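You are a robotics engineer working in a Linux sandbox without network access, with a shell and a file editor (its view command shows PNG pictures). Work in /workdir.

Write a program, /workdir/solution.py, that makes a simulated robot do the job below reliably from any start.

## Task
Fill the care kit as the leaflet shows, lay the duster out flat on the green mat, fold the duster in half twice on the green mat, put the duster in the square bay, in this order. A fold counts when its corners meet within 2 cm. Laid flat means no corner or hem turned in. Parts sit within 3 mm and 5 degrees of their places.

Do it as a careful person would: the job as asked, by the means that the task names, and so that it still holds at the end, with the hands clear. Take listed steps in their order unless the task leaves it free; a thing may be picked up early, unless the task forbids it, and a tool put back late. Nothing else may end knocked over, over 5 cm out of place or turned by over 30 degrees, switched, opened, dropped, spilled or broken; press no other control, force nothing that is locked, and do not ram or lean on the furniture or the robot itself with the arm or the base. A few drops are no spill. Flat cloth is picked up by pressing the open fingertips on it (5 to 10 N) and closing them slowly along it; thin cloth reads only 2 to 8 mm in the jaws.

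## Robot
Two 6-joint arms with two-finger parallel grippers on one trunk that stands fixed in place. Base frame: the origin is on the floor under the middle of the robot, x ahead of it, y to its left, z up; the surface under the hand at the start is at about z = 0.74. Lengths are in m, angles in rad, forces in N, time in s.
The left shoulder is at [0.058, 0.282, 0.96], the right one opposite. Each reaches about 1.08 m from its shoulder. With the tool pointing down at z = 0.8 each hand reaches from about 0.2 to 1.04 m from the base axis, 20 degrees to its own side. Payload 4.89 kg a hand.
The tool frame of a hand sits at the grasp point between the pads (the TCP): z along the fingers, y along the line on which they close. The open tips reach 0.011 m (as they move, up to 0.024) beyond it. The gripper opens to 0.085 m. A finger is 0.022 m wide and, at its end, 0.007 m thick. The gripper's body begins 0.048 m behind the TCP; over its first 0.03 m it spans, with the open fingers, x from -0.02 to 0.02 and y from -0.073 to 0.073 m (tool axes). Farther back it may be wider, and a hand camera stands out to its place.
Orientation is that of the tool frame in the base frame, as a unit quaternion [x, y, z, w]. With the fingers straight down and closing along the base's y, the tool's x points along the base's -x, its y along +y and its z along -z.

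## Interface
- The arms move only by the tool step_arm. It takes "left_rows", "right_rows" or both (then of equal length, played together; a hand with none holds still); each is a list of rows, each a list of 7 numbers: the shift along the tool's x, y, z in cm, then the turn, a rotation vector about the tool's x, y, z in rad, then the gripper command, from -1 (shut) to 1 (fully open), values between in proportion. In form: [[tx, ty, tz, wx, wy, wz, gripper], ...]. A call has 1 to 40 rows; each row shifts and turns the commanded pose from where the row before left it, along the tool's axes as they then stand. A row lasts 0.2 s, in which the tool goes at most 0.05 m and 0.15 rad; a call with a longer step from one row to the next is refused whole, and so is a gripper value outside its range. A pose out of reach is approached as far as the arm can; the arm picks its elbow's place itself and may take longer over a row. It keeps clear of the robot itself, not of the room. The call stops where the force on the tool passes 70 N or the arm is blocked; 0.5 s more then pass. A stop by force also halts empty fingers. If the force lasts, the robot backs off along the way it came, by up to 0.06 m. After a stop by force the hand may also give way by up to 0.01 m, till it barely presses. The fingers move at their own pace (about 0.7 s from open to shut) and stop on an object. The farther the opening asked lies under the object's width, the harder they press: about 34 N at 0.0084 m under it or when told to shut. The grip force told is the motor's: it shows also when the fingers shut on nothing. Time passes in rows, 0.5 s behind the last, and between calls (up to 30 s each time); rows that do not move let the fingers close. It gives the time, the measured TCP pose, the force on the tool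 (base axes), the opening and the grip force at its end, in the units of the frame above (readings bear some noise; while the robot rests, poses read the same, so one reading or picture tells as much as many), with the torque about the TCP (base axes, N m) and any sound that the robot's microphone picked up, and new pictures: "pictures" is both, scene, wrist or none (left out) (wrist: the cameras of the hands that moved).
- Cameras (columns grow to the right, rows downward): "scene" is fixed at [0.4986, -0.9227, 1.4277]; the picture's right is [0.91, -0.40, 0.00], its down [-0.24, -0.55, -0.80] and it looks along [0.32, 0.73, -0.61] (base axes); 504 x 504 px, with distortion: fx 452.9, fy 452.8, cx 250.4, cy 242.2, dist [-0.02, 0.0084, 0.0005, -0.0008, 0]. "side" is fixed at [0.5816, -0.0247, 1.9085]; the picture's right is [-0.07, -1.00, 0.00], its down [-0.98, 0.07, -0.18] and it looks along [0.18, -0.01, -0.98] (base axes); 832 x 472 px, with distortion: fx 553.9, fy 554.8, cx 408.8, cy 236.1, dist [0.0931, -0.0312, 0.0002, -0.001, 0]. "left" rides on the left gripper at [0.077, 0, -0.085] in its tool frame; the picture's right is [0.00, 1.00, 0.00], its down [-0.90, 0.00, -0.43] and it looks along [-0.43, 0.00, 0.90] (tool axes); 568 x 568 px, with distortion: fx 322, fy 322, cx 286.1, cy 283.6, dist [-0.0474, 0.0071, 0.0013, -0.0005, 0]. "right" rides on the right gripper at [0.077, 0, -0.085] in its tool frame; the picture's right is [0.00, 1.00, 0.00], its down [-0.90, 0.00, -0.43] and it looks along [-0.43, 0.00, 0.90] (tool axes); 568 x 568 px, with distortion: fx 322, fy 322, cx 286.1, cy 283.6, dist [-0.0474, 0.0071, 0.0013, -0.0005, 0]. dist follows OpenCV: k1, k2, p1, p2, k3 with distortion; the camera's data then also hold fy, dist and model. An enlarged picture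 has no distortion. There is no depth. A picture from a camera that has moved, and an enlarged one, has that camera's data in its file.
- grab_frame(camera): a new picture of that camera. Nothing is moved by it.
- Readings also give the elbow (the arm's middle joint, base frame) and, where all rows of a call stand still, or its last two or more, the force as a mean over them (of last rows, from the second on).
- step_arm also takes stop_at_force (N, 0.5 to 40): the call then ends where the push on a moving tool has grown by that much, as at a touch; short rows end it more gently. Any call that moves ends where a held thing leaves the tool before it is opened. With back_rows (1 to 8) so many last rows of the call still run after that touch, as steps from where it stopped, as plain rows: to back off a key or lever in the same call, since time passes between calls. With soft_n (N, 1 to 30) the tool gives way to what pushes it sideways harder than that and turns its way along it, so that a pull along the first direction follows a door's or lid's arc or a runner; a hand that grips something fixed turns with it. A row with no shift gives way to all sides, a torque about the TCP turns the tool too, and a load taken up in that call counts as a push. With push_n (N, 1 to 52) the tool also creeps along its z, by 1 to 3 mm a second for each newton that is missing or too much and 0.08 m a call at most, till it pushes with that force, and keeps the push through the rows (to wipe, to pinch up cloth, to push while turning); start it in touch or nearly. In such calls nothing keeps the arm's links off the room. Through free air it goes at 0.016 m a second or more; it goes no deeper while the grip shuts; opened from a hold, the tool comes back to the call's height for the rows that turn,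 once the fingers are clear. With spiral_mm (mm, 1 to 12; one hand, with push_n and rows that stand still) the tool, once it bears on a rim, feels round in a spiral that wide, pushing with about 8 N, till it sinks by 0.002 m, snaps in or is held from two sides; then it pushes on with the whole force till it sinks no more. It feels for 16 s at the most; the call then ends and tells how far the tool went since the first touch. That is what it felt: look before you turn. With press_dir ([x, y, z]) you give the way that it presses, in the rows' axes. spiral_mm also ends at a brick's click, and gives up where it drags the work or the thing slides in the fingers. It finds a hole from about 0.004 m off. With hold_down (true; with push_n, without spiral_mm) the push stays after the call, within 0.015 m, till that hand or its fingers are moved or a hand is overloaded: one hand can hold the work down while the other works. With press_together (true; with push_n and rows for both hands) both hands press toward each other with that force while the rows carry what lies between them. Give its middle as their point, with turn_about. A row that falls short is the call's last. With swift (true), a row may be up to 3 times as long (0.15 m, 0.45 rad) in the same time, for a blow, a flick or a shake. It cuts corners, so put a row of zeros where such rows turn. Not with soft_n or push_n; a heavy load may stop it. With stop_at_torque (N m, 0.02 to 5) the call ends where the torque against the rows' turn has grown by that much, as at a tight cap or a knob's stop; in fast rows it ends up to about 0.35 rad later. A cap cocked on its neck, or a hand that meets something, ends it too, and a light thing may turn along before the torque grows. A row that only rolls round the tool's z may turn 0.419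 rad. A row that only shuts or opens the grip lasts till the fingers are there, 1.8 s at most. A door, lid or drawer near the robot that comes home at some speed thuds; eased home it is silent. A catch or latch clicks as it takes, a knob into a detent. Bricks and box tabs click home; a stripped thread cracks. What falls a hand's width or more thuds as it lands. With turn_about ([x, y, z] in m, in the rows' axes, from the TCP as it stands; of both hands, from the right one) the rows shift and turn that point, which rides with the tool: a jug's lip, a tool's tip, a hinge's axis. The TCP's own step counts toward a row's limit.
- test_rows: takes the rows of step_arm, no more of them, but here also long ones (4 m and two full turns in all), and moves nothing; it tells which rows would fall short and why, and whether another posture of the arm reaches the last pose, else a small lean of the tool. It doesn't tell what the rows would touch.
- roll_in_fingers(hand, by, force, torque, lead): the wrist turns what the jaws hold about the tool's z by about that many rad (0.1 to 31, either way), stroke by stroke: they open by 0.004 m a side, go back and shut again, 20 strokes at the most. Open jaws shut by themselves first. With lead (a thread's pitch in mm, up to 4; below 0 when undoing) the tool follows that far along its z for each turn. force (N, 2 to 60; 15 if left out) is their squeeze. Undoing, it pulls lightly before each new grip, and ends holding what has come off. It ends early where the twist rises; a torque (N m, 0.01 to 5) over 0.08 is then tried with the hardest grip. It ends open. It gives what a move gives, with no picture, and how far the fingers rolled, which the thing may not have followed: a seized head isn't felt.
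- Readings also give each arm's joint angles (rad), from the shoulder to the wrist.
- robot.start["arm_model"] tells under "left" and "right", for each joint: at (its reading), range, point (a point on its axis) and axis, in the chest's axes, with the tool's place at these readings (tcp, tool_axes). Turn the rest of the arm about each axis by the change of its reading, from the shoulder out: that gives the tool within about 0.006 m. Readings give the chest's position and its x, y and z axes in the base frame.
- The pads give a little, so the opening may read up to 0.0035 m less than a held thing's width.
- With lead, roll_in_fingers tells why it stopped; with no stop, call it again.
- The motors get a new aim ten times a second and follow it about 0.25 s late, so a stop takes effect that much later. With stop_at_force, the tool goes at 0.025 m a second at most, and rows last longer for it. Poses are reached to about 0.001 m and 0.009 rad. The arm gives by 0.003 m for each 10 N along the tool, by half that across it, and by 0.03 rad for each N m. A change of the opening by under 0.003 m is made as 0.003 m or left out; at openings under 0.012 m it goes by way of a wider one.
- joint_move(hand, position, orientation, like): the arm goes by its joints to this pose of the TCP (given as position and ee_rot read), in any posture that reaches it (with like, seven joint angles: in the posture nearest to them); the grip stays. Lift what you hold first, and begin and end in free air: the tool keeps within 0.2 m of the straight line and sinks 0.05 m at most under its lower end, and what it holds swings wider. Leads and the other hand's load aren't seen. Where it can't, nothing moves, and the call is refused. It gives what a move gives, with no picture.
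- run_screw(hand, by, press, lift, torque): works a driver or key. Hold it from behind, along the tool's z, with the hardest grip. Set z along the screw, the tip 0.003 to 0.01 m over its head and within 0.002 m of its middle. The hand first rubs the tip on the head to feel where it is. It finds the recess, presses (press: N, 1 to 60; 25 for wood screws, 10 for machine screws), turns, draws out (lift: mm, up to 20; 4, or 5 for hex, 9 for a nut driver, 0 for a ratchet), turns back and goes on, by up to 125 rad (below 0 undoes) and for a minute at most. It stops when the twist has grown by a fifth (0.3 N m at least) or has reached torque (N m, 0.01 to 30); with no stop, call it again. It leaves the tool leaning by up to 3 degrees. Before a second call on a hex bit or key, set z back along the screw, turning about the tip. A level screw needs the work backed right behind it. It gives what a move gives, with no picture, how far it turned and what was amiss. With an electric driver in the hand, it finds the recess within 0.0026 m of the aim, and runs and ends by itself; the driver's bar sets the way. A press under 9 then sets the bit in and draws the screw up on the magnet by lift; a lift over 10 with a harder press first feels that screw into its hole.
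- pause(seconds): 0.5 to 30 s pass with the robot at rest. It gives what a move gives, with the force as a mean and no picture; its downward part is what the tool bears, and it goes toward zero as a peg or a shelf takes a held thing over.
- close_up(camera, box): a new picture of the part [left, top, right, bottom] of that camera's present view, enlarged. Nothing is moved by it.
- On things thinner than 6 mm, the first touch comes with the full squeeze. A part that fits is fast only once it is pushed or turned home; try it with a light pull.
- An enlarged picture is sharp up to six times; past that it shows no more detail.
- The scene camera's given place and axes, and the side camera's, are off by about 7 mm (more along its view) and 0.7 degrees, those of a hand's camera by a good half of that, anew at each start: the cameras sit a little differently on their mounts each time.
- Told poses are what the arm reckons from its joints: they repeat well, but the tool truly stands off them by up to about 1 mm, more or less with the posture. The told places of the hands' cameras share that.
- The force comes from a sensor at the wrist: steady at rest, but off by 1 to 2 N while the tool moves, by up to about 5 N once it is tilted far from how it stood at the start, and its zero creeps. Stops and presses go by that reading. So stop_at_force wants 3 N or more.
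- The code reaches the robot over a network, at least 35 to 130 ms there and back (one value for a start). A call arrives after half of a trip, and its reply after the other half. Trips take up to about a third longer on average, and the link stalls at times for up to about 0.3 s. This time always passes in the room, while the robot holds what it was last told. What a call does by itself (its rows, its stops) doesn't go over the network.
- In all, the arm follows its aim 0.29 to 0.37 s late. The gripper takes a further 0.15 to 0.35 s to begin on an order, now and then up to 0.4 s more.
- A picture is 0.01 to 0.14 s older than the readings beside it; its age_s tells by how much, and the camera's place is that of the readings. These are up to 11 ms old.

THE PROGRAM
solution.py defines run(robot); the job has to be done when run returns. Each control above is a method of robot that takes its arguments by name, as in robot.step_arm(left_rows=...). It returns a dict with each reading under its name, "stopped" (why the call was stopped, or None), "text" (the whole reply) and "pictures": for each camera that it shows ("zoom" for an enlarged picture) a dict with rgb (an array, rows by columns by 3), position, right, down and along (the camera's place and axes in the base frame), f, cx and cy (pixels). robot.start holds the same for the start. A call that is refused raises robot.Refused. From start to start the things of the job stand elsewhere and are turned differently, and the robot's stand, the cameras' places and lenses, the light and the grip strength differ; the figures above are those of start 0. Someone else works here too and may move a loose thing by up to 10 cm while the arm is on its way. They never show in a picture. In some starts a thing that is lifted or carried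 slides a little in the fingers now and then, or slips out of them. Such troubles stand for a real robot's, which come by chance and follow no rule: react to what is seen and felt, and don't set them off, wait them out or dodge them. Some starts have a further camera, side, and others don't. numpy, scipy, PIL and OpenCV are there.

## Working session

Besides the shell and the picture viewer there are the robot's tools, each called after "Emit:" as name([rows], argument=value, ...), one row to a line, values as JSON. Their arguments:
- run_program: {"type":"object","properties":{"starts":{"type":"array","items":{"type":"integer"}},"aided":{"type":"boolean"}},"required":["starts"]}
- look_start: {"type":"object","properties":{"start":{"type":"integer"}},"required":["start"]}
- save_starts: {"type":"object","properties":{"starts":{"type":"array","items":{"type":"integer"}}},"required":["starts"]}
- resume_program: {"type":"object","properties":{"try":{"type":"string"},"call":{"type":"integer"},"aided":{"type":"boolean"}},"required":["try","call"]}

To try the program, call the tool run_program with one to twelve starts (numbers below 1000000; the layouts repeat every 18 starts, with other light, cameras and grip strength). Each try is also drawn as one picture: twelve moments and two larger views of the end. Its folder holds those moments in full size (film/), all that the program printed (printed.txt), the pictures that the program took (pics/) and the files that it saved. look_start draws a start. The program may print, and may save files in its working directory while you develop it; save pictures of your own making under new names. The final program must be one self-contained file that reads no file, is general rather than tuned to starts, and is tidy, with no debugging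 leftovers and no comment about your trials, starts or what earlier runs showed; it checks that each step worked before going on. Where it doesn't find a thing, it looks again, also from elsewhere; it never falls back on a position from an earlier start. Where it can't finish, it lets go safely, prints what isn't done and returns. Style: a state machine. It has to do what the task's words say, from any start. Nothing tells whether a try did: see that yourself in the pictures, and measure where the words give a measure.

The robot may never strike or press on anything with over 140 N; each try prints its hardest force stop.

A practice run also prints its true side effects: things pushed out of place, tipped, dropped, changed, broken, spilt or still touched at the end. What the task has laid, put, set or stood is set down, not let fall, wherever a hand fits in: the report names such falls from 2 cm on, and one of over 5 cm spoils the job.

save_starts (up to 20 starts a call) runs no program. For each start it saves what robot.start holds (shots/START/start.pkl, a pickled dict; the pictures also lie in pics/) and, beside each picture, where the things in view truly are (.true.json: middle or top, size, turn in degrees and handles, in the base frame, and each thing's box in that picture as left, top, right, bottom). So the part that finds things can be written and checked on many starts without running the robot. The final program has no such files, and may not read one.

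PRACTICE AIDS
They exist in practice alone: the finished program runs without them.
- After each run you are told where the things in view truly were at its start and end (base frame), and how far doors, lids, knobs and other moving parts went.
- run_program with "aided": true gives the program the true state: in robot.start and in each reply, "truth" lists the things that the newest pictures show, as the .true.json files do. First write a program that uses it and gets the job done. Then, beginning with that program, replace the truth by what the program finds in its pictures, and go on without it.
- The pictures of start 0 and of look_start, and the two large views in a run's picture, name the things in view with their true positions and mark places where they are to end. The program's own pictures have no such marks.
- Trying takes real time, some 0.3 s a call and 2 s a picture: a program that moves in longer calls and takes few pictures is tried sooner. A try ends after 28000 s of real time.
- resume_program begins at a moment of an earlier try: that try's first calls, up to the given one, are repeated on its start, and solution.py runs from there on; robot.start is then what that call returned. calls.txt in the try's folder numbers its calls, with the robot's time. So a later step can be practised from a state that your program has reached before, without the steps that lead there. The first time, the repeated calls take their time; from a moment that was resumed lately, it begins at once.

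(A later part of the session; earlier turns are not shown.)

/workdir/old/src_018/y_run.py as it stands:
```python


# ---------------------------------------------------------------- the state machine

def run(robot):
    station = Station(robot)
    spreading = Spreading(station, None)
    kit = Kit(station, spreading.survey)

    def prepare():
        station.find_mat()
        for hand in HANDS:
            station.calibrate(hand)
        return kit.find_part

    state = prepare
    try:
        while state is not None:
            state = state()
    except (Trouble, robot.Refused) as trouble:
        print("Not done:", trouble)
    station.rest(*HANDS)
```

```bash
cd /workdir; cat solution.py; cat dev/exp.py; wc -l src/*.py; cat dev/devrun.py
```

```text
exec(open('/workdir/dev/devrun.py').read())
V.update(rounds=22,restarts=0,slack=0.006)
_cp=Folding.check_packet
def cp(self):
    r=_cp(self); zoom(self.station,'left',self.duster.shape.middle,0.11,'%d packet'%START); return r
Folding.check_packet=cp
   88 src/a_head.py
  213 src/b_view.py
  122 src/c_parts.py
   69 src/d_tray.py
  109 src/e_shape.py
  136 src/m_arms.py
   67 src/n_station.py
  346 src/p_kit.py
  191 src/q_cloth.py
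  273 src/r_spread.py
  184 src/s_fold.py
   58 src/y_run.py
 1856 total
import sys, inspect, functools, traceback
exec(open('/workdir/dev/lib.py').read())
T0=time.time(); LOG=open('log.txt','w')
def log(*a): print(*a,file=LOG,flush=True)
def short(x):
    if isinstance(x,Shape): return 'S'
    if isinstance(x,View): return 'V'
    if isinstance(x,Part): return x.name
    if isinstance(x,Rot): return 'R'
    if isinstance(x,np.ndarray): return str(np.round(x,4).tolist()) if x.size<9 else 'A%s'%(x.shape,)
    if isinstance(x,(float,np.floating)): return '%.4g'%x
    if isinstance(x,dict): return '{'+','.join('%s:%s'%(k,short(v)) for k,v in x.items())+'}'
    if isinstance(x,(list,tuple)): return '('+','.join(map(short,x[:8]))+')'
    if inspect.ismethod(x): return x.__name__
    return str(x)[:40]
TRUTH={}
class Proxy:
    def __init__(s,r): s.r=r; s.start=r.start; s.Refused=r.Refused; s.n=0; s.note(r.start)
    def note(s,r):
        for t in r.get('truth') or []: TRUTH[t['name'].split()[-1]]=t
    def __getattr__(s,name):
        def call(**k):
            r=getattr(s.r,name)(**k); s.n+=1; s.note(r)
            who='<'.join(f.function for f in inspect.stack(0)[1:6] if f.function not in('together','move','call','wrapped','run','<module>','_run_code','_run_module_as_main'))
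            if name=='step_arm':
                hs=[h for h in HANDS if h+'_rows' in k]
                log('   #%d t=%.0f/%.0f'%(s.n,r['clock'],time.time()-T0),who,{a:b for a,b in k.items() if 'rows' not in a} or '',*['%s%s F%s w%.1f'%(h[0],np.round(r[h+'_position'],4).tolist(),r[h+'_wrist_force'],1000*r[h+'_gripper_width']) for h in hs],('STOP '+r['stopped'][:90]) if r['stopped'] else '')
                m=re.search(r'[^\n]*(short|reach|block|itself)[^\n]*',r['text'])
                if m: log('   TEXT',m.group(0)[:400])
            elif name=='grab_frame':
                tr={t['name'].split()[-1]:t for t in r.get('truth') or []}
                log('   #%d pic'%s.n,k['camera'],*['%s%s%s'%(n,t['centre'],' TILT%s'%t['tilt'] if t.get('tilt') else '') for n,t in tr.items() if n in WATCH and 'centre' in t],*([tr['duster']['own_corners'],tr['duster']['lies_open'],tr['duster']['top_z']] if 'duster' in tr and 'cloth' in WATCH else []))
            return r
        return call
WATCH={'tin','brush','bottle','slicker','tray'}
def trace(cls,*names):
    for n in names:
        def mk(f,n):
            @functools.wraps(f)
            def wrapped(*a,**k):
                r=f(*a,**k); log(n+short(a[1:] if cls else a),'->',short(r)); return r
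            return wrapped
        if cls: setattr(cls,n,mk(getattr(cls,n),n))
        else: globals()[n]=mk(globals()[n],n)
trace(Kit,'find_part','stage_part','insert_part','check_part','check_kit','stand_part_up','inspect','is_seated','grasp','seat','carry')
trace(None,'fit_tray','fit_mat','fit_bench_edge')
_cal=Station.calibrate
def calibrate(self,hand):
    _cal(self,hand); pickle.dump(dict(mount=self.mount,bench=self.bench,mat=self.mat),open('cal.pkl','wb'))
Station.calibrate=calibrate

def drawshape(views,shape,centre,half=0.27,extra=(),cell=0.001):
    plan=Plan(centre,half*0.8,half,cell); im=views[0].at(views[0].pixels(lifted(plan.xy,0.003)),views[0].rgb).clip(0,255).astype(np.uint8).copy()
    def px(p): q=(np.asarray(p)[:2]-plan.origin)/plan.cell; return int(round(q[1])),int(round(q[0]))
    for t in shape.tips:
        if t.flat: cv2.putText(im,'%.0f'%(t.cut*1000),px(t.xy-0.014*t.inward+(0.006,-0.01)),0,0.6,(255,255,255),2)
    for p in extra: cv2.circle(im,px(p),5,(255,0,255),1)
    return im
NS=[0]; LASTV=[]
def corners(): return np.array(TRUTH['duster']['own_corners']) if 'duster' in TRUTH else np.zeros((0,3))
def record(shape,tag=''):
    d=TRUTH.get('duster',{})
    im=drawshape(shape.views,shape,shape.middle,extra=corners())
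    cv2.putText(im,'%s.%d %s a%.3f o%s'%(START,NS[0],tag,shape.area,d.get('lies_open')),(4,16),0,0.55,(255,255,255),2)
    cv2.imwrite('s%02d.png'%NS[0],im[:,:,::-1])
    K=corners(); D=[round(1000*norm(K[i]-K[j])) for i,j in ((0,1),(2,3),(0,3),(1,2),(0,2),(1,3))] if len(K) else ''
    log('SHAPE',NS[0],tag,'area %.3f'%shape.area,'open',d.get('lies_open'),'top',d.get('top_z'),'box',short(shape.pose),np.round(2000*shape.half).tolist(),'flaw %.0f'%(1000*shape.flaw),'cuts',[round(1000*t.cut) for t in shape.tips if t.flat],'D',D,'corners',K.tolist()); NS[0]+=1
_find=Duster.find
def find(self):
    shape=_find(self); record(shape); return shape
Duster.find=find
_lac=Duster.look_at_corners
def lac(self):
    shape=_lac(self); NS[0]-=1; record(shape,'c'); return shape
Duster.look_at_corners=lac
trace(Spreading,'survey','lay_by_corner','lay_by_hem','best_pair','diagonal','finish','brush_corners','untuck','turn_round','stretch')
trace(Duster,'pinch','carry','pull_taut')
trace(Folding,'fold_once','fold_again','pack','turn_strip','check_strip','check_packet','check_bay','start_over','fetch'); trace(Folding,'feed_into_jaws'); trace(Spreading,'smooth')
START=int(re.search(r'start(\d+)',os.getcwd()).group(1)) if 'start' in os.getcwd() else 0
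V={}
_run=run
def run(robot):
    _run(Proxy(robot))
def skip_kit():
    def find_part(self):
        st=self.station; c=st.mat[1]; k=0; st.look('left',(0.7,c+0.33),0.3)
        for name,w in (('tin',.055),('brush',.032),('bottle',.034),('slicker',.024)):
            t=TRUTH[name]; xy=np.array(t['centre'][:2])
            if xy[1]<c+0.42 and xy[0]>0.65 or xy[1]<c+0.3:
                yaw=wrap(np.radians(t['yaw']-90),np.pi) if name=='brush' else 0
                to=np.array([0.62+0.07*k,c+0.555]); k+=1
                self.arms.move('left',*self.arms.approach('left',lifted(xy,0.04),tool(yaw),min(w+0.025,OPEN)),Aim(gap=w-0.01))
                self.arms.move('left',*self.arms.approach('left',lifted(to,0.042),tool(1.57)),Aim(gap=OPEN),Aim(lifted(to,CLEAR)))
        return self.then
    Kit.find_part=find_part
def resumed(robot,run):
    C=pickle.load(open('/workdir/runs/%s/cal.pkl'%run,'rb')); st=Station(Proxy(robot)); st.mount,st.bench,st.mat=C['mount'],C['bench'],C['mat']; st.edge=-0.215
    for h in HANDS: st.arms.gap[h]=SHUT if st.arms.width(h)<0.01 else min(st.arms.width(h),OPEN)
    return st
def turn_no(name):
    f='/workdir/dev/count_'+name; n=int(open(f).read()) if os.path.exists(f) else 0; open(f,'w').write(str(n+1)); return n
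def job(robot,run):
    st=resumed(robot,run); du=Duster(st); sp=Spreading(du); kit=Kit(st,sp.survey); kit.waiting=[]; kit.tray=np.array([0.78,round(st.mat[1],2)-0.31,0.0])
    fo=Folding(du,kit,sp); sp.then=fo.fold_once; du.expected=sp.home
    return st,du,sp,fo
def play(state):
    while state is not None: state=state()
NZ=[0]
def zoom(st,hand,xy,half=0.04,tag=''):
    v=View(st.robot.grab_frame(camera=hand)['pictures'][hand],mount=st.mount[hand]); u=v.pixels(lifted(xy,0.004)); r=norm(v.pixels(lifted(np.add(xy[:2],(0,half)),0.004))-u)
    box=[int(np.clip(a,0,567)) for a in (u[0]-r,u[1]-r,u[0]+r,u[1]+r)]
    im=np.asarray(st.robot.close_up(camera=hand,box=box)['pictures']['zoom']['rgb']).copy()
    cv2.putText(im,tag,(4,26),0,0.9,(255,255,255),2); cv2.imwrite('z%02d.png'%NZ[0],im[:,:,::-1]); NZ[0]+=1; log('ZOOM',tag,corners().tolist())
def scene(st,xy,tag='',h=0.07,half=0.24,cam='scene'):
    v=View(st.robot.start['pictures'][cam] if cam in st.robot.start.get('pictures',{}) else st.robot.grab_frame(camera=cam)['pictures'][cam],on_hand=False)
    u=v.pixels(lifted(xy,h)); r=half*v.focal[0]/norm(lifted(xy,h)-v.place)
    box=[int(np.clip(a,0,503)) for a in (u[0]-r,u[1]-r*0.8,u[0]+r,u[1]+r*0.8)]
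    im=np.asarray(st.robot.close_up(camera=cam,box=box)['pictures']['zoom']['rgb']).copy()
    cv2.putText(im,tag,(4,26),0,0.9,(255,255,255),2); cv2.imwrite('z%02d.png'%NZ[0],im[:,:,::-1]); NZ[0]+=1; log('SCENE',tag,corners().tolist())
exec(open('/workdir/dev/exp.py').read())
```

```bash
cd /workdir; cat src/s_fold.py src/y_run.py
```

```text
# ---------------------------------------------------------------- folding and packing the duster

BITE = 0.03


class Folding:
    """The states that fold the flat duster twice and lay it in the bay."""

    def __init__(self, duster, kit, spreading):
        self.duster, self.kit, self.spreading, self.station = duster, kit, spreading, duster.station
        self.then = self.strip = None
        self.folds = self.restarts = self.misses = 0
        self.packed = False

    @property
    def lane(self):
        """How far to the left of the mat's middle the right hand takes the duster at the edge of the bench."""
        return np.clip(-self.station.mat[1] - 0.03, -0.07, 0.03)

    # ---- states

    def fold_once(self):
        """Hangs the duster from its middle line and draws it in over the edge of the bench, so that no hem tucks under."""
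        duster, station, shape = self.duster, self.station, self.duster.shape
        ahead, edge, left = heading(shape.pose[2]), station.edge, self.spreading.home[1] - station.mat[1]
        pinches = {}
        for hand in HANDS:
            outward = SIDE[hand] * across(ahead)
            ends = [tip.xy for tip in shape.tips if (tip.xy - shape.middle) @ outward > 0]
            pinches[hand] = Pinch(shape.nearest(np.mean(ends, 0)) - 0.014 * outward, ahead, 0.04)
        half = norm(pinches["left"].xy - pinches["right"].xy) / 2

        def both(*points):
            return {h: [(station.on_mat(x, left + SIDE[h] * half), height, (-lean, 0.0)) for x, height, lean in points]
                    for h in HANDS}

        duster.expected = station.on_mat(-0.08, left)
        done = duster.pinch(pinches) and duster.carry({h: [(duster.tips(h), 0.15)] for h in HANDS}, speed=0.06)
        for hand in HANDS:
            duster.yaw[hand] += done * (station.mat[2] - shape.pose[2])
        if (done and duster.carry(both((edge - 0.04, 0.15, 0.0)), speed=0.1)
                and duster.carry(both((edge - 0.04, 0.04, 0.0), (edge + 0.025, 0.025, 0.22), (edge + 0.065, 0.02, 0.45),
                                      (-0.05, 0.02, 0.45), (-0.035, 0.012, 0.45)), speed=0.07)):
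            duster.slip_off(HANDS)
        else:
            duster.let_go(HANDS)
        return self.check_strip

    def check_strip(self):
        if not self.look_folded((DUSTER_SIDE / 2 - 0.003, DUSTER_SIDE - 0.004)):
            return self.start_over
        self.folds = 1
        return self.turn_strip

    def turn_strip(self):
        """Turns the strip on the mat until one end faces the robot."""
        duster, station, shape = self.duster, self.station, self.duster.shape
        crosswise = shape.half[0] < shape.half[1]
        station.rest("right")
        duster.yaw["left"] = shape.pose[2] - np.pi / 2 * (not crosswise)
        duster.expected = station.on_mat(-0.025, self.lane)
        duster.slide({"left": np.linspace(shape.pose[:2], duster.expected, 4)}, gap=0.08,
                     turn=station.mat[2] - shape.pose[2] - 1.6 * crosswise)
        shape = duster.find()
        if shape.half[0] > 0.14 and abs(shape.pose[2] - station.mat[2]) < 0.15 and shape.flaw < 0.012:
            return self.fold_again
        return self.check_strip if self.may_repeat() else self.start_over

    def fold_again(self):
        """Takes the near end of the strip, draws it back a little and carries it over onto the far end."""
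        duster, station, ahead = self.duster, self.station, heading(self.station.mat[2])
        self.strip = 2 * duster.shape.half
        start, span = station.edge - 0.054, self.strip[0] - 2 * BITE
        arc = ((0.003, 0.012, 1.25), (0.18 * span, 0.27 * span, 0.75), (0.5 * span, 0.5 * span, 0.0),
               (0.8 * span, 0.25 * span, -0.35), (span + 0.014, 0.02, -0.35), (span + 0.014, 0.011, -0.35))
        if not self.feed_into_jaws():
            return self.check_strip if self.may_repeat() else self.start_over
        duster.expected = station.on_mat(start + span - 0.035, self.lane)
        if duster.carry({"right": [(station.on_mat(start + x, self.lane), height, lean * ahead) for x, height, lean in arc]},
                        speed=0.06):
            duster.slip_off(["right"], drift=0.015 * ahead)
        else:
            duster.let_go(["right"])
        return self.check_packet

    def check_packet(self):
        if not self.look_folded((self.strip[0] / 2 - 0.005, self.strip[1] + 0.001)):
            return self.start_over
        self.folds = 2
        return self.pack

    def pack(self):
        """Takes the packet by its crease, swings it round on the mat and draws it over the rim into the bay."""
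        duster, yaw = self.duster, self.station.mat[2]
        self.kit.view_pockets()
        tray = self.kit.tray
        if not self.feed_into_jaws():
            return self.check_packet if self.may_repeat() else self.start_over
        tail, goal = duster.tips("right")[:2] + 0.12 * heading(yaw), placed(BAY_MIDDLE + (0.0, 0.28), tray)
        path = [duster.aim("right", duster.tips("right")[:2] - 0.015 * heading(yaw), 0.04, heading(yaw), speed=0.06)]
        for share in np.linspace(0.2, 1.0, 5):
            angle = yaw + share * (tray[2] + np.pi / 2 - yaw)
            duster.yaw["right"] = angle - np.pi / 2
            place = tail + share * (goal - tail) - 0.135 * heading(angle)
            path.append(duster.aim("right", place, 0.04, 0.8 * heading(angle), speed=0.08))
        path += [duster.aim("right", placed(BAY_MIDDLE + (0.0, y), tray), height, lean * heading(angle), speed=0.08)
                 for y, height, lean in ((0.1, 0.06, 0.7), (-0.02, 0.05, 0.7), (-0.042, 0.02, 0.55))]
        duster.expected = placed(BAY_MIDDLE, tray)
        duster.follow({"right": path})
        duster.slip_off(["right"])
        return self.check_bay

    def check_bay(self):
        shape = self.duster.find()
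        bay = np.append(placed(BAY_MIDDLE, self.kit.tray), self.kit.tray[2])
        self.packed = (shape.lies_within(bay, BAY_HALF)
                       and self.is_rectangle(shape, (self.strip[0] / 2 - 0.005, self.strip[1] + 0.001), 0.012))
        return self.then if self.packed else self.start_over

    def start_over(self):
        """A fold that is not right is not mended: the duster is spread again."""
        self.restarts += 1
        if self.restarts > V.get('restarts', 12):
            raise Trouble("the duster's corners cannot be made to meet")
        self.folds = self.misses = 0
        self.spreading.forget()
        return self.fetch if self.kit.over_tray(self.duster.shape.outline, 0.0).any() else self.spreading.survey

    def fetch(self):
        """Brings the duster back from the tray to the mat."""
        duster, shape, kit = self.duster, self.duster.shape, self.kit
        spots = shape.middle + np.multiply.outer((0.0, 0.35, 0.7), shape.outline[::10] - shape.middle).reshape(-1, 2)
        room = kit.hand_room(spots, 0.0, 0.05, TRAY_FLOOR, kit.obstacles()).min(-1)
        xy = spots[np.argmax(np.minimum(room, 0.03) + 0.1 * spots[:, 1])]
        held = duster.pinch({"right": Pinch(xy, heading(np.pi / 2), 0.05)}, over=0.06)
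        if held:
            duster.expected = home = self.spreading.home
            duster.carry({"right": [(xy, 0.2), (home - (0.0, 0.05), 0.25), (home + (0.0, 0.08), 0.03)]})
        duster.let_go(["right"])
        duster.find()
        return self.spreading.survey if held else self.start_over

    # ---- handling and judging

    def feed_into_jaws(self):
        """The right hand waits level with the bench, at its edge, and the left slides the duster in: so all layers are held."""
        duster, station, shape = self.duster, self.station, self.duster.shape
        ahead, mouth = heading(station.mat[2]), station.on_mat(station.edge - 0.004, self.lane)

        def jaws(gap, back=0.0, **options):
            return duster.aim("right", mouth - back * ahead, gap / 2 - 0.004, 1.47 * ahead, gap, **options)

        station.rest("left")
        duster.yaw = {"left": shape.pose[2] - 2.7, "right": station.mat[2] - np.pi / 2}
        if duster.hover({"right": jaws(0.036, 0.02)}):
            if not duster.arms.move("right", jaws(0.036, speed=CREEP), stop_at_force=4):
                mouth = duster.tips("right")[:2] - 0.003 * ahead
                duster.arms.move("right", jaws(0.036, speed=CREEP))
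            way = np.linspace(placed((0.072 - shape.half[0], 0.0), shape.pose), mouth + (0.072 - BITE) * ahead, 3)
            duster.slide({"left": way}, gap=0.08, turn=station.mat[2] - shape.pose[2])
            duster.arms.move("right", jaws(0.024, rows=2), jaws(0.012, rows=2), Aim(gap=SHUT, rows=3))
            station.rest("left")
            if duster.holds("right"):
                return True
        duster.slip_off(["right"])
        return False

    def may_repeat(self):
        self.misses += 1
        return self.misses < 4

    def look_folded(self, sides):
        """Looks at the duster, from afar and then from close by, and tells whether it is folded to these sides."""
        return (self.is_rectangle(self.duster.find(), sides, 0.014)
                and self.is_rectangle(self.duster.look_at_corners(), sides, 0.006))

    @staticmethod
    def is_rectangle(shape, sides, play):
        """Whether the outline is a rectangle with these sides. Corners that miss each other widen or fray it."""
        play += V.get('slack', 0.0)
        more = np.sort(2 * shape.half) - np.sort(sides)
        return (more > -play - 0.004).all() and (more < play).all() and shape.flaw < play + 0.002


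# ---------------------------------------------------------------- the state machine

class Job:
    """Links the stages. A state is a method that gives the next state, or None at the end."""

    def __init__(self, robot):
        self.station = Station(robot)
        duster = Duster(self.station)
        self.spreading = Spreading(duster)
        self.kit = Kit(self.station, self.spreading.survey)
        self.folding = Folding(duster, self.kit, self.spreading)
        self.spreading.then = self.folding.fold_once
        self.folding.then = self.check_all

    def run(self):
        state = self.prepare
        try:
            while state is not None:
                state = state()
        except (Trouble, self.station.robot.Refused) as trouble:
            print("Stopped:", trouble)
        finally:
            self.withdraw()
            self.report()

    def prepare(self):
        self.station.find_mat()
        for hand in HANDS:
            self.station.calibrate(hand)
        return self.kit.find_part

    def check_all(self):
        """Packing the duster must have left the parts in their pockets."""
        self.kit.then = None
        return self.kit.check_kit

    def withdraw(self):
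        """Sets down what a hand may still hold, and takes both hands clear."""
        arms = self.station.arms
        for hand in HANDS:
            if arms.width(hand) > arms.gap[hand] + 0.001:
                arms.move(hand, Aim(lifted(arms.place(hand), 0.02), speed=CREEP), stop_at_force=3)
                arms.move(hand, Aim(gap=min(arms.width(hand) + PLAY, OPEN)))
        self.station.rest(*HANDS)

    def report(self):
        folding = self.folding
        undone = ["the %s is not in its pocket" % part.name for part in self.kit.waiting]
        undone += [step for step, done in (("the duster is not laid flat", self.spreading.flat),
                                           ("the duster is not folded twice", folding.folds == 2),
                                           ("the duster is not in the bay", folding.packed)) if not done]
        print("Not done: " + "; ".join(undone) if undone else "The kit is filled, and the folded duster is in its bay.")


def run(robot):
    Job(robot).run()
```

Emit:
run_program(starts=[96,97,98,99,100,101,102,103,104,105,106,107], aided=true)

```text
start 96: the program ran to its end; ended at 471 s after 234 calls; force stops 0; side effects: none; picture: runs/060_start96/film.png
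truly, at the start (base frame, m): wax tin middle [0.645, 0.245, 0.753], turned -101.0 degrees; horsehair brush middle [0.695, 0.333, 0.756], turned 3.0 degrees; balm bottle middle [0.677, 0.44, 0.779], turned -100.0 degrees; edge slicker middle [0.719, 0.254, 0.771], turned -26.0 degrees; duster middle [0.878, 0.357, 0.759], its own corners [[0.849, 0.472, 0.741], [0.886, 0.369, 0.741], [0.976, 0.265, 0.741], [0.866, 0.414, 0.781]], 23% lying open; green mat top [0.79, 0.04, 0.74], turned -90.0 degrees; square bay top [0.738, -0.27, 0.745], turned -90.0 degrees; care kit tray middle [0.78, -0.27, 0.751], turned -90.0 degrees
truly, at the end (base frame, m): wax tin middle [0.769, -0.029, 0.758], turned -95.0 degrees; horsehair brush middle [0.775, -0.083, 0.765], turned 96.0 degrees; balm bottle middle [0.677, 0.44, 0.779], turned -100.0 degrees; edge slicker middle [0.7, -0.01, 0.771], turned -19.0 degrees; duster middle [0.878, 0.357, 0.759], its own corners [[0.849, 0.472, 0.741], [0.886, 0.369, 0.741], [0.976, 0.265, 0.741], [0.866, 0.414, 0.781]], 23% lying open; green mat top [0.79, 0.04, 0.74], turned -90.0 degrees; square bay top [0.631, -0.109, 0.745], turned -84.0 degrees; care kit tray middle [0.673, -0.105, 0.751], turned -84.0 degrees; door lever middle [0.389, 0.822, 1.021], turned to -0.0 degrees (shut 0.0, open 40.0)
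truly, parts that move: door lever turns from 0 (shut) to 40 (open) degrees: -0 at the start, -0 to -0 on the way, -0 at the end
Stopped: the slicker cannot be brought into its pocket
Not done: the slicker is not in its pocket; the bottle is not in its pocket; the duster is not laid flat; the duster is not folded twice; the duster is not in the bay

start 97: the program ran to its end; ended at 1049 s after 423 calls; force stops 0; side effects: none; picture: runs/060_start97/film.png
truly, at the start (base frame, m): wax tin middle [0.757, 0.08, 0.753], turned 15.0 degrees; horsehair brush middle [0.734, 0.421, 0.756], turned 161.0 degrees; balm bottle middle [0.712, 0.317, 0.779], turned 154.0 degrees; edge slicker middle [0.654, 0.25, 0.771], turned -138.0 degrees; duster middle [0.909, 0.246, 0.764], its own corners [[0.899, 0.364, 0.743], [0.932, 0.26, 0.741], [1.003, 0.158, 0.741], [0.856, 0.279, 0.758]], 19% lying open; green mat top [0.79, -0.01, 0.74], turned -90.0 degrees; square bay top [0.738, -0.32, 0.745], turned -90.0 degrees; care kit tray middle [0.78, -0.32, 0.751], turned -90.0 degrees
truly, at the end (base frame, m): wax tin middle [0.883, -0.253, 0.758], turned 15.0 degrees; horsehair brush middle [0.883, -0.311, 0.761], turned 90.0 degrees; balm bottle middle [0.883, -0.357, 0.784], turned 153.0 degrees; edge slicker middle [0.883, -0.399, 0.776], turned -138.0 degrees; duster middle [0.732, -0.317, 0.749], its own corners [[0.656, -0.252, 0.748], [0.732, -0.32, 0.751], [0.665, -0.246, 0.761], [0.657, -0.253, 0.75]], 27% lying open; green mat top [0.79, -0.01, 0.74], turned -90.0 degrees; square bay top [0.738, -0.32, 0.745], turned -90.0 degrees; care kit tray middle [0.78, -0.32, 0.751], turned -90.0 degrees; door lever middle [0.389, 0.772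, 1.021], turned to -0.0 degrees (shut 0.0, open 40.0)
truly, parts that move: door lever turns from 0 (shut) to 40 (open) degrees: -0 at the start, -0 to -0 on the way, -0 at the end
The kit is filled, and the folded duster is in its bay.

start 98: the program ran to its end; ended at 601 s after 268 calls; force stops 0; side effects: none; picture: runs/060_start98/film.png
truly, at the start (base frame, m): wax tin middle [0.599, 0.109, 0.753], turned -32.0 degrees; horsehair brush middle [0.726, 0.311, 0.756], turned 166.0 degrees; balm bottle middle [0.708, 0.154, 0.779], turned -64.0 degrees; edge slicker middle [0.606, 0.276, 0.771], turned 16.0 degrees; duster middle [0.925, 0.159, 0.758], its own corners [[0.902, 0.267, 0.741], [0.908, 0.163, 0.741], [1.028, 0.046, 0.741], [0.827, 0.156, 0.741]], 31% lying open; green mat top [0.79, -0.11, 0.74], turned -90.0 degrees; square bay top [0.738, -0.42, 0.745], turned -90.0 degrees; door lever middle [0.389, 0.672, 1.021], turned to -0.0 degrees (shut 0.0, open 40.0)
truly, at the end (base frame, m): wax tin middle [0.911, -0.351, 0.758], turned -28.0 degrees; horsehair brush middle [0.913, -0.407, 0.761], turned 92.0 degrees; balm bottle middle [0.838, -0.482, 0.762], turned 39.0 degrees; edge slicker middle [0.917, -0.496, 0.776], turned 17.0 degrees; duster middle [0.925, 0.159, 0.758], its own corners [[0.902, 0.267, 0.741], [0.908, 0.163, 0.741], [1.028, 0.046, 0.741], [0.827, 0.156, 0.741]], 31% lying open; green mat top [0.79, -0.11, 0.74], turned -90.0 degrees; square bay top [0.768, -0.422, 0.745], turned -88.0 degrees; care kit tray middle [0.811, -0.42, 0.751], turned -88.0 degrees; door lever middle [0.389, 0.672, 1.021], turned to -0.0 degrees (shut 0.0, open 40.0)
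truly, parts that move: door lever turns from 0 (shut) to 40 (open) degrees: -0 at the start, -0 to -0 on the way, -0 at the end
Stopped: the bottle cannot be brought into its pocket
Not done: the bottle is not in its pocket; the duster is not laid flat; the duster is not folded twice; the duster is not in the bay

start 99: the program ran to its end; ended at 1078 s after 458 calls; force stops 0; side effects: none; picture: runs/060_start99/film.png
truly, at the start (base frame, m): wax tin middle [0.632, 0.248, 0.753], turned 54.0 degrees; horsehair brush middle [0.633, 0.386, 0.756], turned -170.0 degrees; balm bottle middle [0.713, 0.309, 0.779], turned 73.0 degrees; edge slicker middle [0.752, 0.253, 0.771], turned 0.0 degrees; duster middle [0.918, 0.38, 0.761], its own corners [[0.906, 0.497, 0.742], [0.922, 0.397, 0.741], [1.011, 0.267, 0.741], [0.853, 0.414, 0.748]], 20% lying open; green mat top [0.79, 0.04, 0.74], turned -90.0 degrees; square bay top [0.738, -0.27, 0.745], turned -90.0 degrees; care kit tray middle [0.78, -0.27, 0.751], turned -90.0 degrees
truly, at the end (base frame, m): wax tin middle [0.883, -0.203, 0.758], turned 54.0 degrees; horsehair brush middle [0.884, -0.261, 0.761], turned -89.0 degrees; balm bottle middle [0.884, -0.308, 0.784], turned 73.0 degrees; edge slicker middle [0.884, -0.349, 0.776], turned 0.0 degrees; duster middle [0.732, -0.273, 0.749], its own corners [[0.662, -0.205, 0.757], [0.654, -0.215, 0.748], [0.654, -0.215, 0.746], [0.668, -0.209, 0.764]], 26% lying open; green mat top [0.79, 0.04, 0.74], turned -90.0 degrees; square bay top [0.738, -0.27, 0.745], turned -90.0 degrees; care kit tray middle [0.78, -0.27, 0.751], turned -90.0 degrees; door lever middle [0.389, 0.822, 1.021], turned to -0.0 degrees (shut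 0.0, open 40.0)
truly, parts that move: door lever turns from 0 (shut) to 40 (open) degrees: -0 at the start, -0 to -0 on the way, -0 at the end
Stopped: the bottle cannot be brought into its pocket
Not done: the bottle is not in its pocket

start 100: the program ran to its end; ended at 963 s after 406 calls; force stops 0; side effects: none; picture: runs/060_start100/film.png
truly, at the start (base frame, m): wax tin middle [0.703, 0.125, 0.753], turned -79.0 degrees; horsehair brush middle [0.764, 0.264, 0.756], turned 173.0 degrees; balm bottle middle [0.825, 0.404, 0.779], turned -2.0 degrees; edge slicker middle [0.633, 0.197, 0.771], turned -123.0 degrees; duster middle [0.896, 0.14, 0.76], its own corners [[0.869, 0.259, 0.741], [0.862, 0.141, 0.741], [0.998, 0.04, 0.741], [0.838, 0.138, 0.741]], 23% lying open; green mat top [0.79, -0.11, 0.74], turned -90.0 degrees; square bay top [0.738, -0.42, 0.745], turned -90.0 degrees
truly, at the end (base frame, m): wax tin middle [0.887, -0.349, 0.758], turned -80.0 degrees; horsehair brush middle [0.887, -0.407, 0.761], turned 90.0 degrees; balm bottle middle [0.887, -0.453, 0.784], turned -9.0 degrees; edge slicker middle [0.887, -0.495, 0.776], turned 56.0 degrees; duster middle [0.738, -0.415, 0.749], its own corners [[0.665, -0.352, 0.746], [0.669, -0.348, 0.754], [0.668, -0.344, 0.753], [0.667, -0.353, 0.748]], 26% lying open; green mat top [0.79, -0.11, 0.74], turned -90.0 degrees; square bay top [0.741, -0.416, 0.745], turned -90.0 degrees; care kit tray middle [0.783, -0.416, 0.751], turned -90.0 degrees; door lever middle [0.389, 0.672, 1.021], turned to -0.0 degrees (shut 0.0, open 40.0)
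truly, parts that move: door lever turns from 0 (shut) to 40 (open) degrees: -0 at the start, -0 to -0 on the way, -0 at the end
The kit is filled, and the folded duster is in its bay.

start 101: the program ran to its end; ended at 776 s after 333 calls; force stops 0; side effects: none; picture: runs/060_start101/film.png
truly, at the start (base frame, m): wax tin middle [0.68, 0.097, 0.753], turned -55.0 degrees; horsehair brush middle [0.765, 0.266, 0.756], turned 81.0 degrees; balm bottle middle [0.664, 0.328, 0.779], turned 53.0 degrees; edge slicker middle [0.706, 0.194, 0.771], turned -118.0 degrees; duster middle [0.932, 0.16, 0.759], its own corners [[0.89, 0.26, 0.741], [0.92, 0.167, 0.741], [1.008, 0.124, 0.745], [0.856, 0.118, 0.741]], 22% lying open; green mat top [0.79, -0.11, 0.74], turned -90.0 degrees; square bay top [0.738, -0.42, 0.745], turned -90.0 degrees; care kit tray middle [0.78, -0.42, 0.751], turned -90.0 degrees; door lever middle [0.389, 0.672, 1.021], turned to -0.0 degrees (shut 0.0, open 40.0)
truly, at the end (base frame, m): wax tin middle [0.882, -0.354, 0.758], turned -54.0 degrees; horsehair brush middle [0.882, -0.412, 0.761], turned 90.0 degrees; balm bottle middle [0.883, -0.458, 0.784], turned 53.0 degrees; edge slicker middle [0.882, -0.499, 0.776], turned -119.0 degrees; duster middle [0.734, -0.419, 0.75], its own corners [[0.66, -0.352, 0.75], [0.662, -0.348, 0.751], [0.664, -0.35, 0.756], [0.66, -0.359, 0.746]], 26% lying open; green mat top [0.79, -0.11, 0.74], turned -90.0 degrees; square bay top [0.737, -0.42, 0.745], turned -90.0 degrees; care kit tray middle [0.78, -0.42, 0.751], turned -90.0 degrees; door lever middle [0.389, 0.672, 1.021], turned to -0.0 degrees (shut 0.0, open 40.0)
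truly, parts that move: door lever turns from 0 (shut) to 40 (open) degrees: -0 at the start, -0 to -0 on the way, -0 at the end
The kit is filled, and the folded duster is in its bay.

start 102: the program ran to its end; ended at 729 s after 334 calls; force stops 0; side effects: none; picture: runs/060_start102/film.png
truly, at the start (base frame, m): wax tin middle [0.638, 0.283, 0.753], turned 171.0 degrees; horsehair brush middle [0.66, 0.391, 0.756], turned -31.0 degrees; balm bottle middle [0.79, 0.308, 0.779], turned -112.0 degrees; edge slicker middle [0.718, 0.26, 0.771], turned 170.0 degrees; duster middle [0.933, 0.228, 0.76], its own corners [[0.951, 0.367, 0.742], [0.92, 0.235, 0.741], [1.015, 0.11, 0.741], [0.846, 0.225, 0.742]], 28% lying open; green mat top [0.79, -0.06, 0.74], turned -90.0 degrees; square bay top [0.738, -0.37, 0.745], turned -90.0 degrees; door lever middle [0.389, 0.722, 1.021], turned to -0.0 degrees (shut 0.0, open 40.0); care kit tray middle [0.78, -0.37, 0.751], turned -90.0 degrees
truly, at the end (base frame, m): wax tin middle [0.884, -0.303, 0.758], turned 171.0 degrees; horsehair brush middle [0.884, -0.359, 0.761], turned -90.0 degrees; balm bottle middle [0.884, -0.405, 0.784], turned -112.0 degrees; edge slicker middle [0.884, -0.447, 0.776], turned 170.0 degrees; duster middle [0.739, -0.41, 0.756], its own corners [[0.665, -0.39, 0.748], [0.667, -0.389, 0.752], [0.668, -0.382, 0.748], [0.668, -0.396, 0.749]], 15% lying open; green mat top [0.79, -0.06, 0.74], turned -90.0 degrees; square bay top [0.738, -0.369, 0.745], turned -90.0 degrees; care kit tray middle [0.78, -0.369, 0.751], turned -90.0 degrees; door lever middle [0.389, 0.722, 1.021], turned to -0.0 degrees (shut 0.0, open 40.0)
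truly, parts that move: door lever turns from 0 (shut) to 40 (open) degrees: -0 at the start, -0 to -0 on the way, -0 at the end
Stopped: the duster's corners cannot be made to meet
Not done: the duster is not in the bay

start 103: the program ran to its end; ended at 1173 s after 505 calls; force stops 0; side effects: none; picture: runs/060_start103/film.png
truly, at the start (base frame, m): wax tin middle [0.688, 0.105, 0.753], turned -86.0 degrees; horsehair brush middle [0.675, 0.356, 0.756], turned 43.0 degrees; balm bottle middle [0.691, 0.204, 0.779], turned -175.0 degrees; edge slicker middle [0.762, 0.203, 0.771], turned -157.0 degrees; duster middle [0.882, 0.153, 0.758], its own corners [[0.868, 0.278, 0.742], [0.865, 0.171, 0.741], [0.978, 0.054, 0.744], [0.814, 0.174, 0.741]], 25% lying open; green mat top [0.79, -0.11, 0.74], turned -90.0 degrees; square bay top [0.738, -0.42, 0.745], turned -90.0 degrees; door lever middle [0.389, 0.672, 1.021], turned to -0.0 degrees (shut 0.0, open 40.0)
truly, at the end (base frame, m): wax tin middle [0.883, -0.353, 0.758], turned -88.0 degrees; horsehair brush middle [0.883, -0.41, 0.761], turned 90.0 degrees; balm bottle middle [0.883, -0.456, 0.784], turned -172.0 degrees; edge slicker middle [0.883, -0.498, 0.776], turned -157.0 degrees; duster middle [0.733, -0.422, 0.749], its own corners [[0.664, -0.354, 0.746], [0.667, -0.352, 0.754], [0.661, -0.353, 0.756], [0.664, -0.363, 0.764]], 27% lying open; green mat top [0.79, -0.11, 0.74], turned -90.0 degrees; square bay top [0.737, -0.42, 0.745], turned -90.0 degrees; care kit tray middle [0.78, -0.42, 0.751], turned -90.0 degrees; door lever middle [0.389, 0.672, 1.021], turned to -0.0 degrees (shut 0.0, open 40.0)
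truly, parts that move: door lever turns from 0 (shut) to 40 (open) degrees: -0 at the start, -0 to -0 on the way, -0 at the end
The kit is filled, and the folded duster is in its bay.

start 104: the program ran to its end; ended at 813 s after 338 calls; force stops 0; side effects: none; picture: runs/060_start104/film.png
truly, at the start (base frame, m): wax tin middle [0.64, 0.196, 0.753], turned -151.0 degrees; horsehair brush middle [0.778, 0.348, 0.756], turned -78.0 degrees; balm bottle middle [0.756, 0.424, 0.779], turned -45.0 degrees; edge slicker middle [0.648, 0.368, 0.771], turned -122.0 degrees; duster middle [0.892, 0.254, 0.76], its own corners [[0.863, 0.378, 0.743], [0.895, 0.267, 0.741], [0.993, 0.186, 0.741], [0.82, 0.257, 0.741]], 25% lying open; green mat top [0.79, -0.01, 0.74], turned -90.0 degrees; square bay top [0.738, -0.32, 0.745], turned -90.0 degrees; care kit tray middle [0.78, -0.32, 0.751], turned -90.0 degrees
truly, at the end (base frame, m): wax tin middle [0.883, -0.254, 0.758], turned -151.0 degrees; horsehair brush middle [0.882, -0.311, 0.761], turned -90.0 degrees; balm bottle middle [0.883, -0.357, 0.784], turned -44.0 degrees; edge slicker middle [0.882, -0.399, 0.776], turned -122.0 degrees; duster middle [0.733, -0.319, 0.749], its own corners [[0.66, -0.252, 0.757], [0.663, -0.25, 0.748], [0.665, -0.251, 0.747], [0.663, -0.252, 0.746]], 27% lying open; green mat top [0.79, -0.01, 0.74], turned -90.0 degrees; square bay top [0.737, -0.32, 0.745], turned -90.0 degrees; care kit tray middle [0.78, -0.32, 0.751], turned -90.0 degrees
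The kit is filled, and the folded duster is in its bay.

start 105: the program ran to its end; ended at 1138 s after 468 calls; force stops 0; side effects: none; picture: runs/060_start105/film.png
truly, at the start (base frame, m): wax tin middle [0.653, 0.245, 0.753], turned -48.0 degrees; horsehair brush middle [0.69, 0.363, 0.756], turned -130.0 degrees; balm bottle middle [0.728, 0.213, 0.779], turned -168.0 degrees; edge slicker middle [0.649, 0.106, 0.771], turned 78.0 degrees; duster middle [0.854, 0.154, 0.761], its own corners [[0.846, 0.27, 0.744], [0.861, 0.17, 0.741], [0.953, 0.062, 0.741], [0.782, 0.179, 0.742]], 20% lying open; green mat top [0.79, -0.11, 0.74], turned -90.0 degrees; square bay top [0.738, -0.42, 0.745], turned -90.0 degrees; care kit tray middle [0.78, -0.42, 0.751], turned -90.0 degrees
truly, at the end (base frame, m): wax tin middle [0.881, -0.355, 0.758], turned -47.0 degrees; horsehair brush middle [0.881, -0.412, 0.761], turned -90.0 degrees; balm bottle middle [0.881, -0.458, 0.784], turned -169.0 degrees; edge slicker middle [0.881, -0.5, 0.776], turned 78.0 degrees; duster middle [0.731, -0.419, 0.75], its own corners [[0.657, -0.356, 0.749], [0.667, -0.353, 0.756], [0.661, -0.352, 0.756], [0.659, -0.356, 0.755]], 26% lying open; green mat top [0.79, -0.11, 0.74], turned -90.0 degrees; square bay top [0.736, -0.42, 0.745], turned -90.0 degrees; care kit tray middle [0.778, -0.421, 0.751], turned -90.0 degrees; door lever middle [0.389, 0.672, 1.021], turned to -0.0 degrees (shut 0.0, open 40.0)
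truly, parts that move: door lever turns from 0 (shut) to 40 (open) degrees: -0 at the start, -0 to -0 on the way, -0 at the end
The kit is filled, and the folded duster is in its bay.

start 106: the program ran to its end; ended at 892 s after 378 calls; force stops 0; side effects: none; picture: runs/060_start106/film.png
truly, at the start (base frame, m): wax tin middle [0.688, 0.094, 0.753], turned -40.0 degrees; horsehair brush middle [0.665, 0.326, 0.756], turned -100.0 degrees; balm bottle middle [0.746, 0.391, 0.779], turned -36.0 degrees; edge slicker middle [0.801, 0.233, 0.771], turned -13.0 degrees; duster middle [0.927, 0.148, 0.759], its own corners [[0.879, 0.251, 0.741], [0.914, 0.148, 0.741], [1.045, 0.085, 0.747], [0.855, 0.149, 0.741]], 25% lying open; green mat top [0.79, -0.11, 0.74], turned -90.0 degrees; square bay top [0.738, -0.42, 0.745], turned -90.0 degrees; door lever middle [0.389, 0.672, 1.021], turned to -0.0 degrees (shut 0.0, open 40.0); care kit tray middle [0.78, -0.42, 0.751], turned -90.0 degrees
truly, at the end (base frame, m): wax tin middle [0.884, -0.353, 0.758], turned -42.0 degrees; horsehair brush middle [0.883, -0.409, 0.761], turned -90.0 degrees; balm bottle middle [0.883, -0.455, 0.784], turned -36.0 degrees; edge slicker middle [0.883, -0.497, 0.776], turned -11.0 degrees; duster middle [0.731, -0.414, 0.75], its own corners [[0.656, -0.354, 0.746], [0.673, -0.36, 0.775], [0.659, -0.345, 0.75], [0.656, -0.355, 0.749]], 26% lying open; green mat top [0.79, -0.11, 0.74], turned -90.0 degrees; square bay top [0.738, -0.419, 0.745], turned -90.0 degrees; care kit tray middle [0.78, -0.419, 0.751], turned -90.0 degrees; door lever middle [0.389, 0.672, 1.021], turned to -0.0 degrees (shut 0.0, open 40.0)
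truly, parts that move: door lever turns from 0 (shut) to 40 (open) degrees: -0 at the start, -0 to -0 on the way, -0 at the end
The kit is filled, and the folded duster is in its bay.

start 107: the program ran to its end; ended at 839 s after 362 calls; force stops 0; side effects: none; picture: runs/060_start107/film.png
truly, at the start (base frame, m): wax tin middle [0.643, 0.333, 0.753], turned -113.0 degrees; horsehair brush middle [0.741, 0.527, 0.756], turned -109.0 degrees; balm bottle middle [0.827, 0.547, 0.779], turned -77.0 degrees; edge slicker middle [0.606, 0.447, 0.771], turned 14.0 degrees; duster middle [0.877, 0.313, 0.76], its own corners [[0.825, 0.404, 0.741], [0.87, 0.322, 0.741], [0.99, 0.241, 0.741], [0.8, 0.305, 0.741]], 24% lying open; green mat top [0.79, 0.09, 0.74], turned -90.0 degrees; square bay top [0.738, -0.22, 0.745], turned -90.0 degrees; door lever middle [0.389, 0.872, 1.021], turned to -0.0 degrees (shut 0.0, open 40.0); care kit tray middle [0.78, -0.22, 0.751], turned -90.0 degrees
truly, at the end (base frame, m): wax tin middle [0.885, -0.154, 0.758], turned -113.0 degrees; horsehair brush middle [0.884, -0.211, 0.761], turned -89.0 degrees; balm bottle middle [0.885, -0.257, 0.784], turned -79.0 degrees; edge slicker middle [0.884, -0.299, 0.776], turned 14.0 degrees; duster middle [0.736, -0.22, 0.749], its own corners [[0.667, -0.147, 0.757], [0.67, -0.146, 0.756], [0.669, -0.153, 0.75], [0.666, -0.154, 0.747]], 27% lying open; green mat top [0.79, 0.09, 0.74], turned -90.0 degrees; square bay top [0.738, -0.22, 0.745], turned -90.0 degrees; care kit tray middle [0.781, -0.22, 0.751], turned -90.0 degrees; door lever middle [0.389, 0.872, 1.021], turned to -0.0 degrees (shut 0.0, open 40.0)
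truly, parts that move: door lever turns from 0 (shut) to 40 (open) degrees: -0 at the start, -0 to -0 on the way, -0 at the end
The kit is filled, and the folded duster is in its bay.
```

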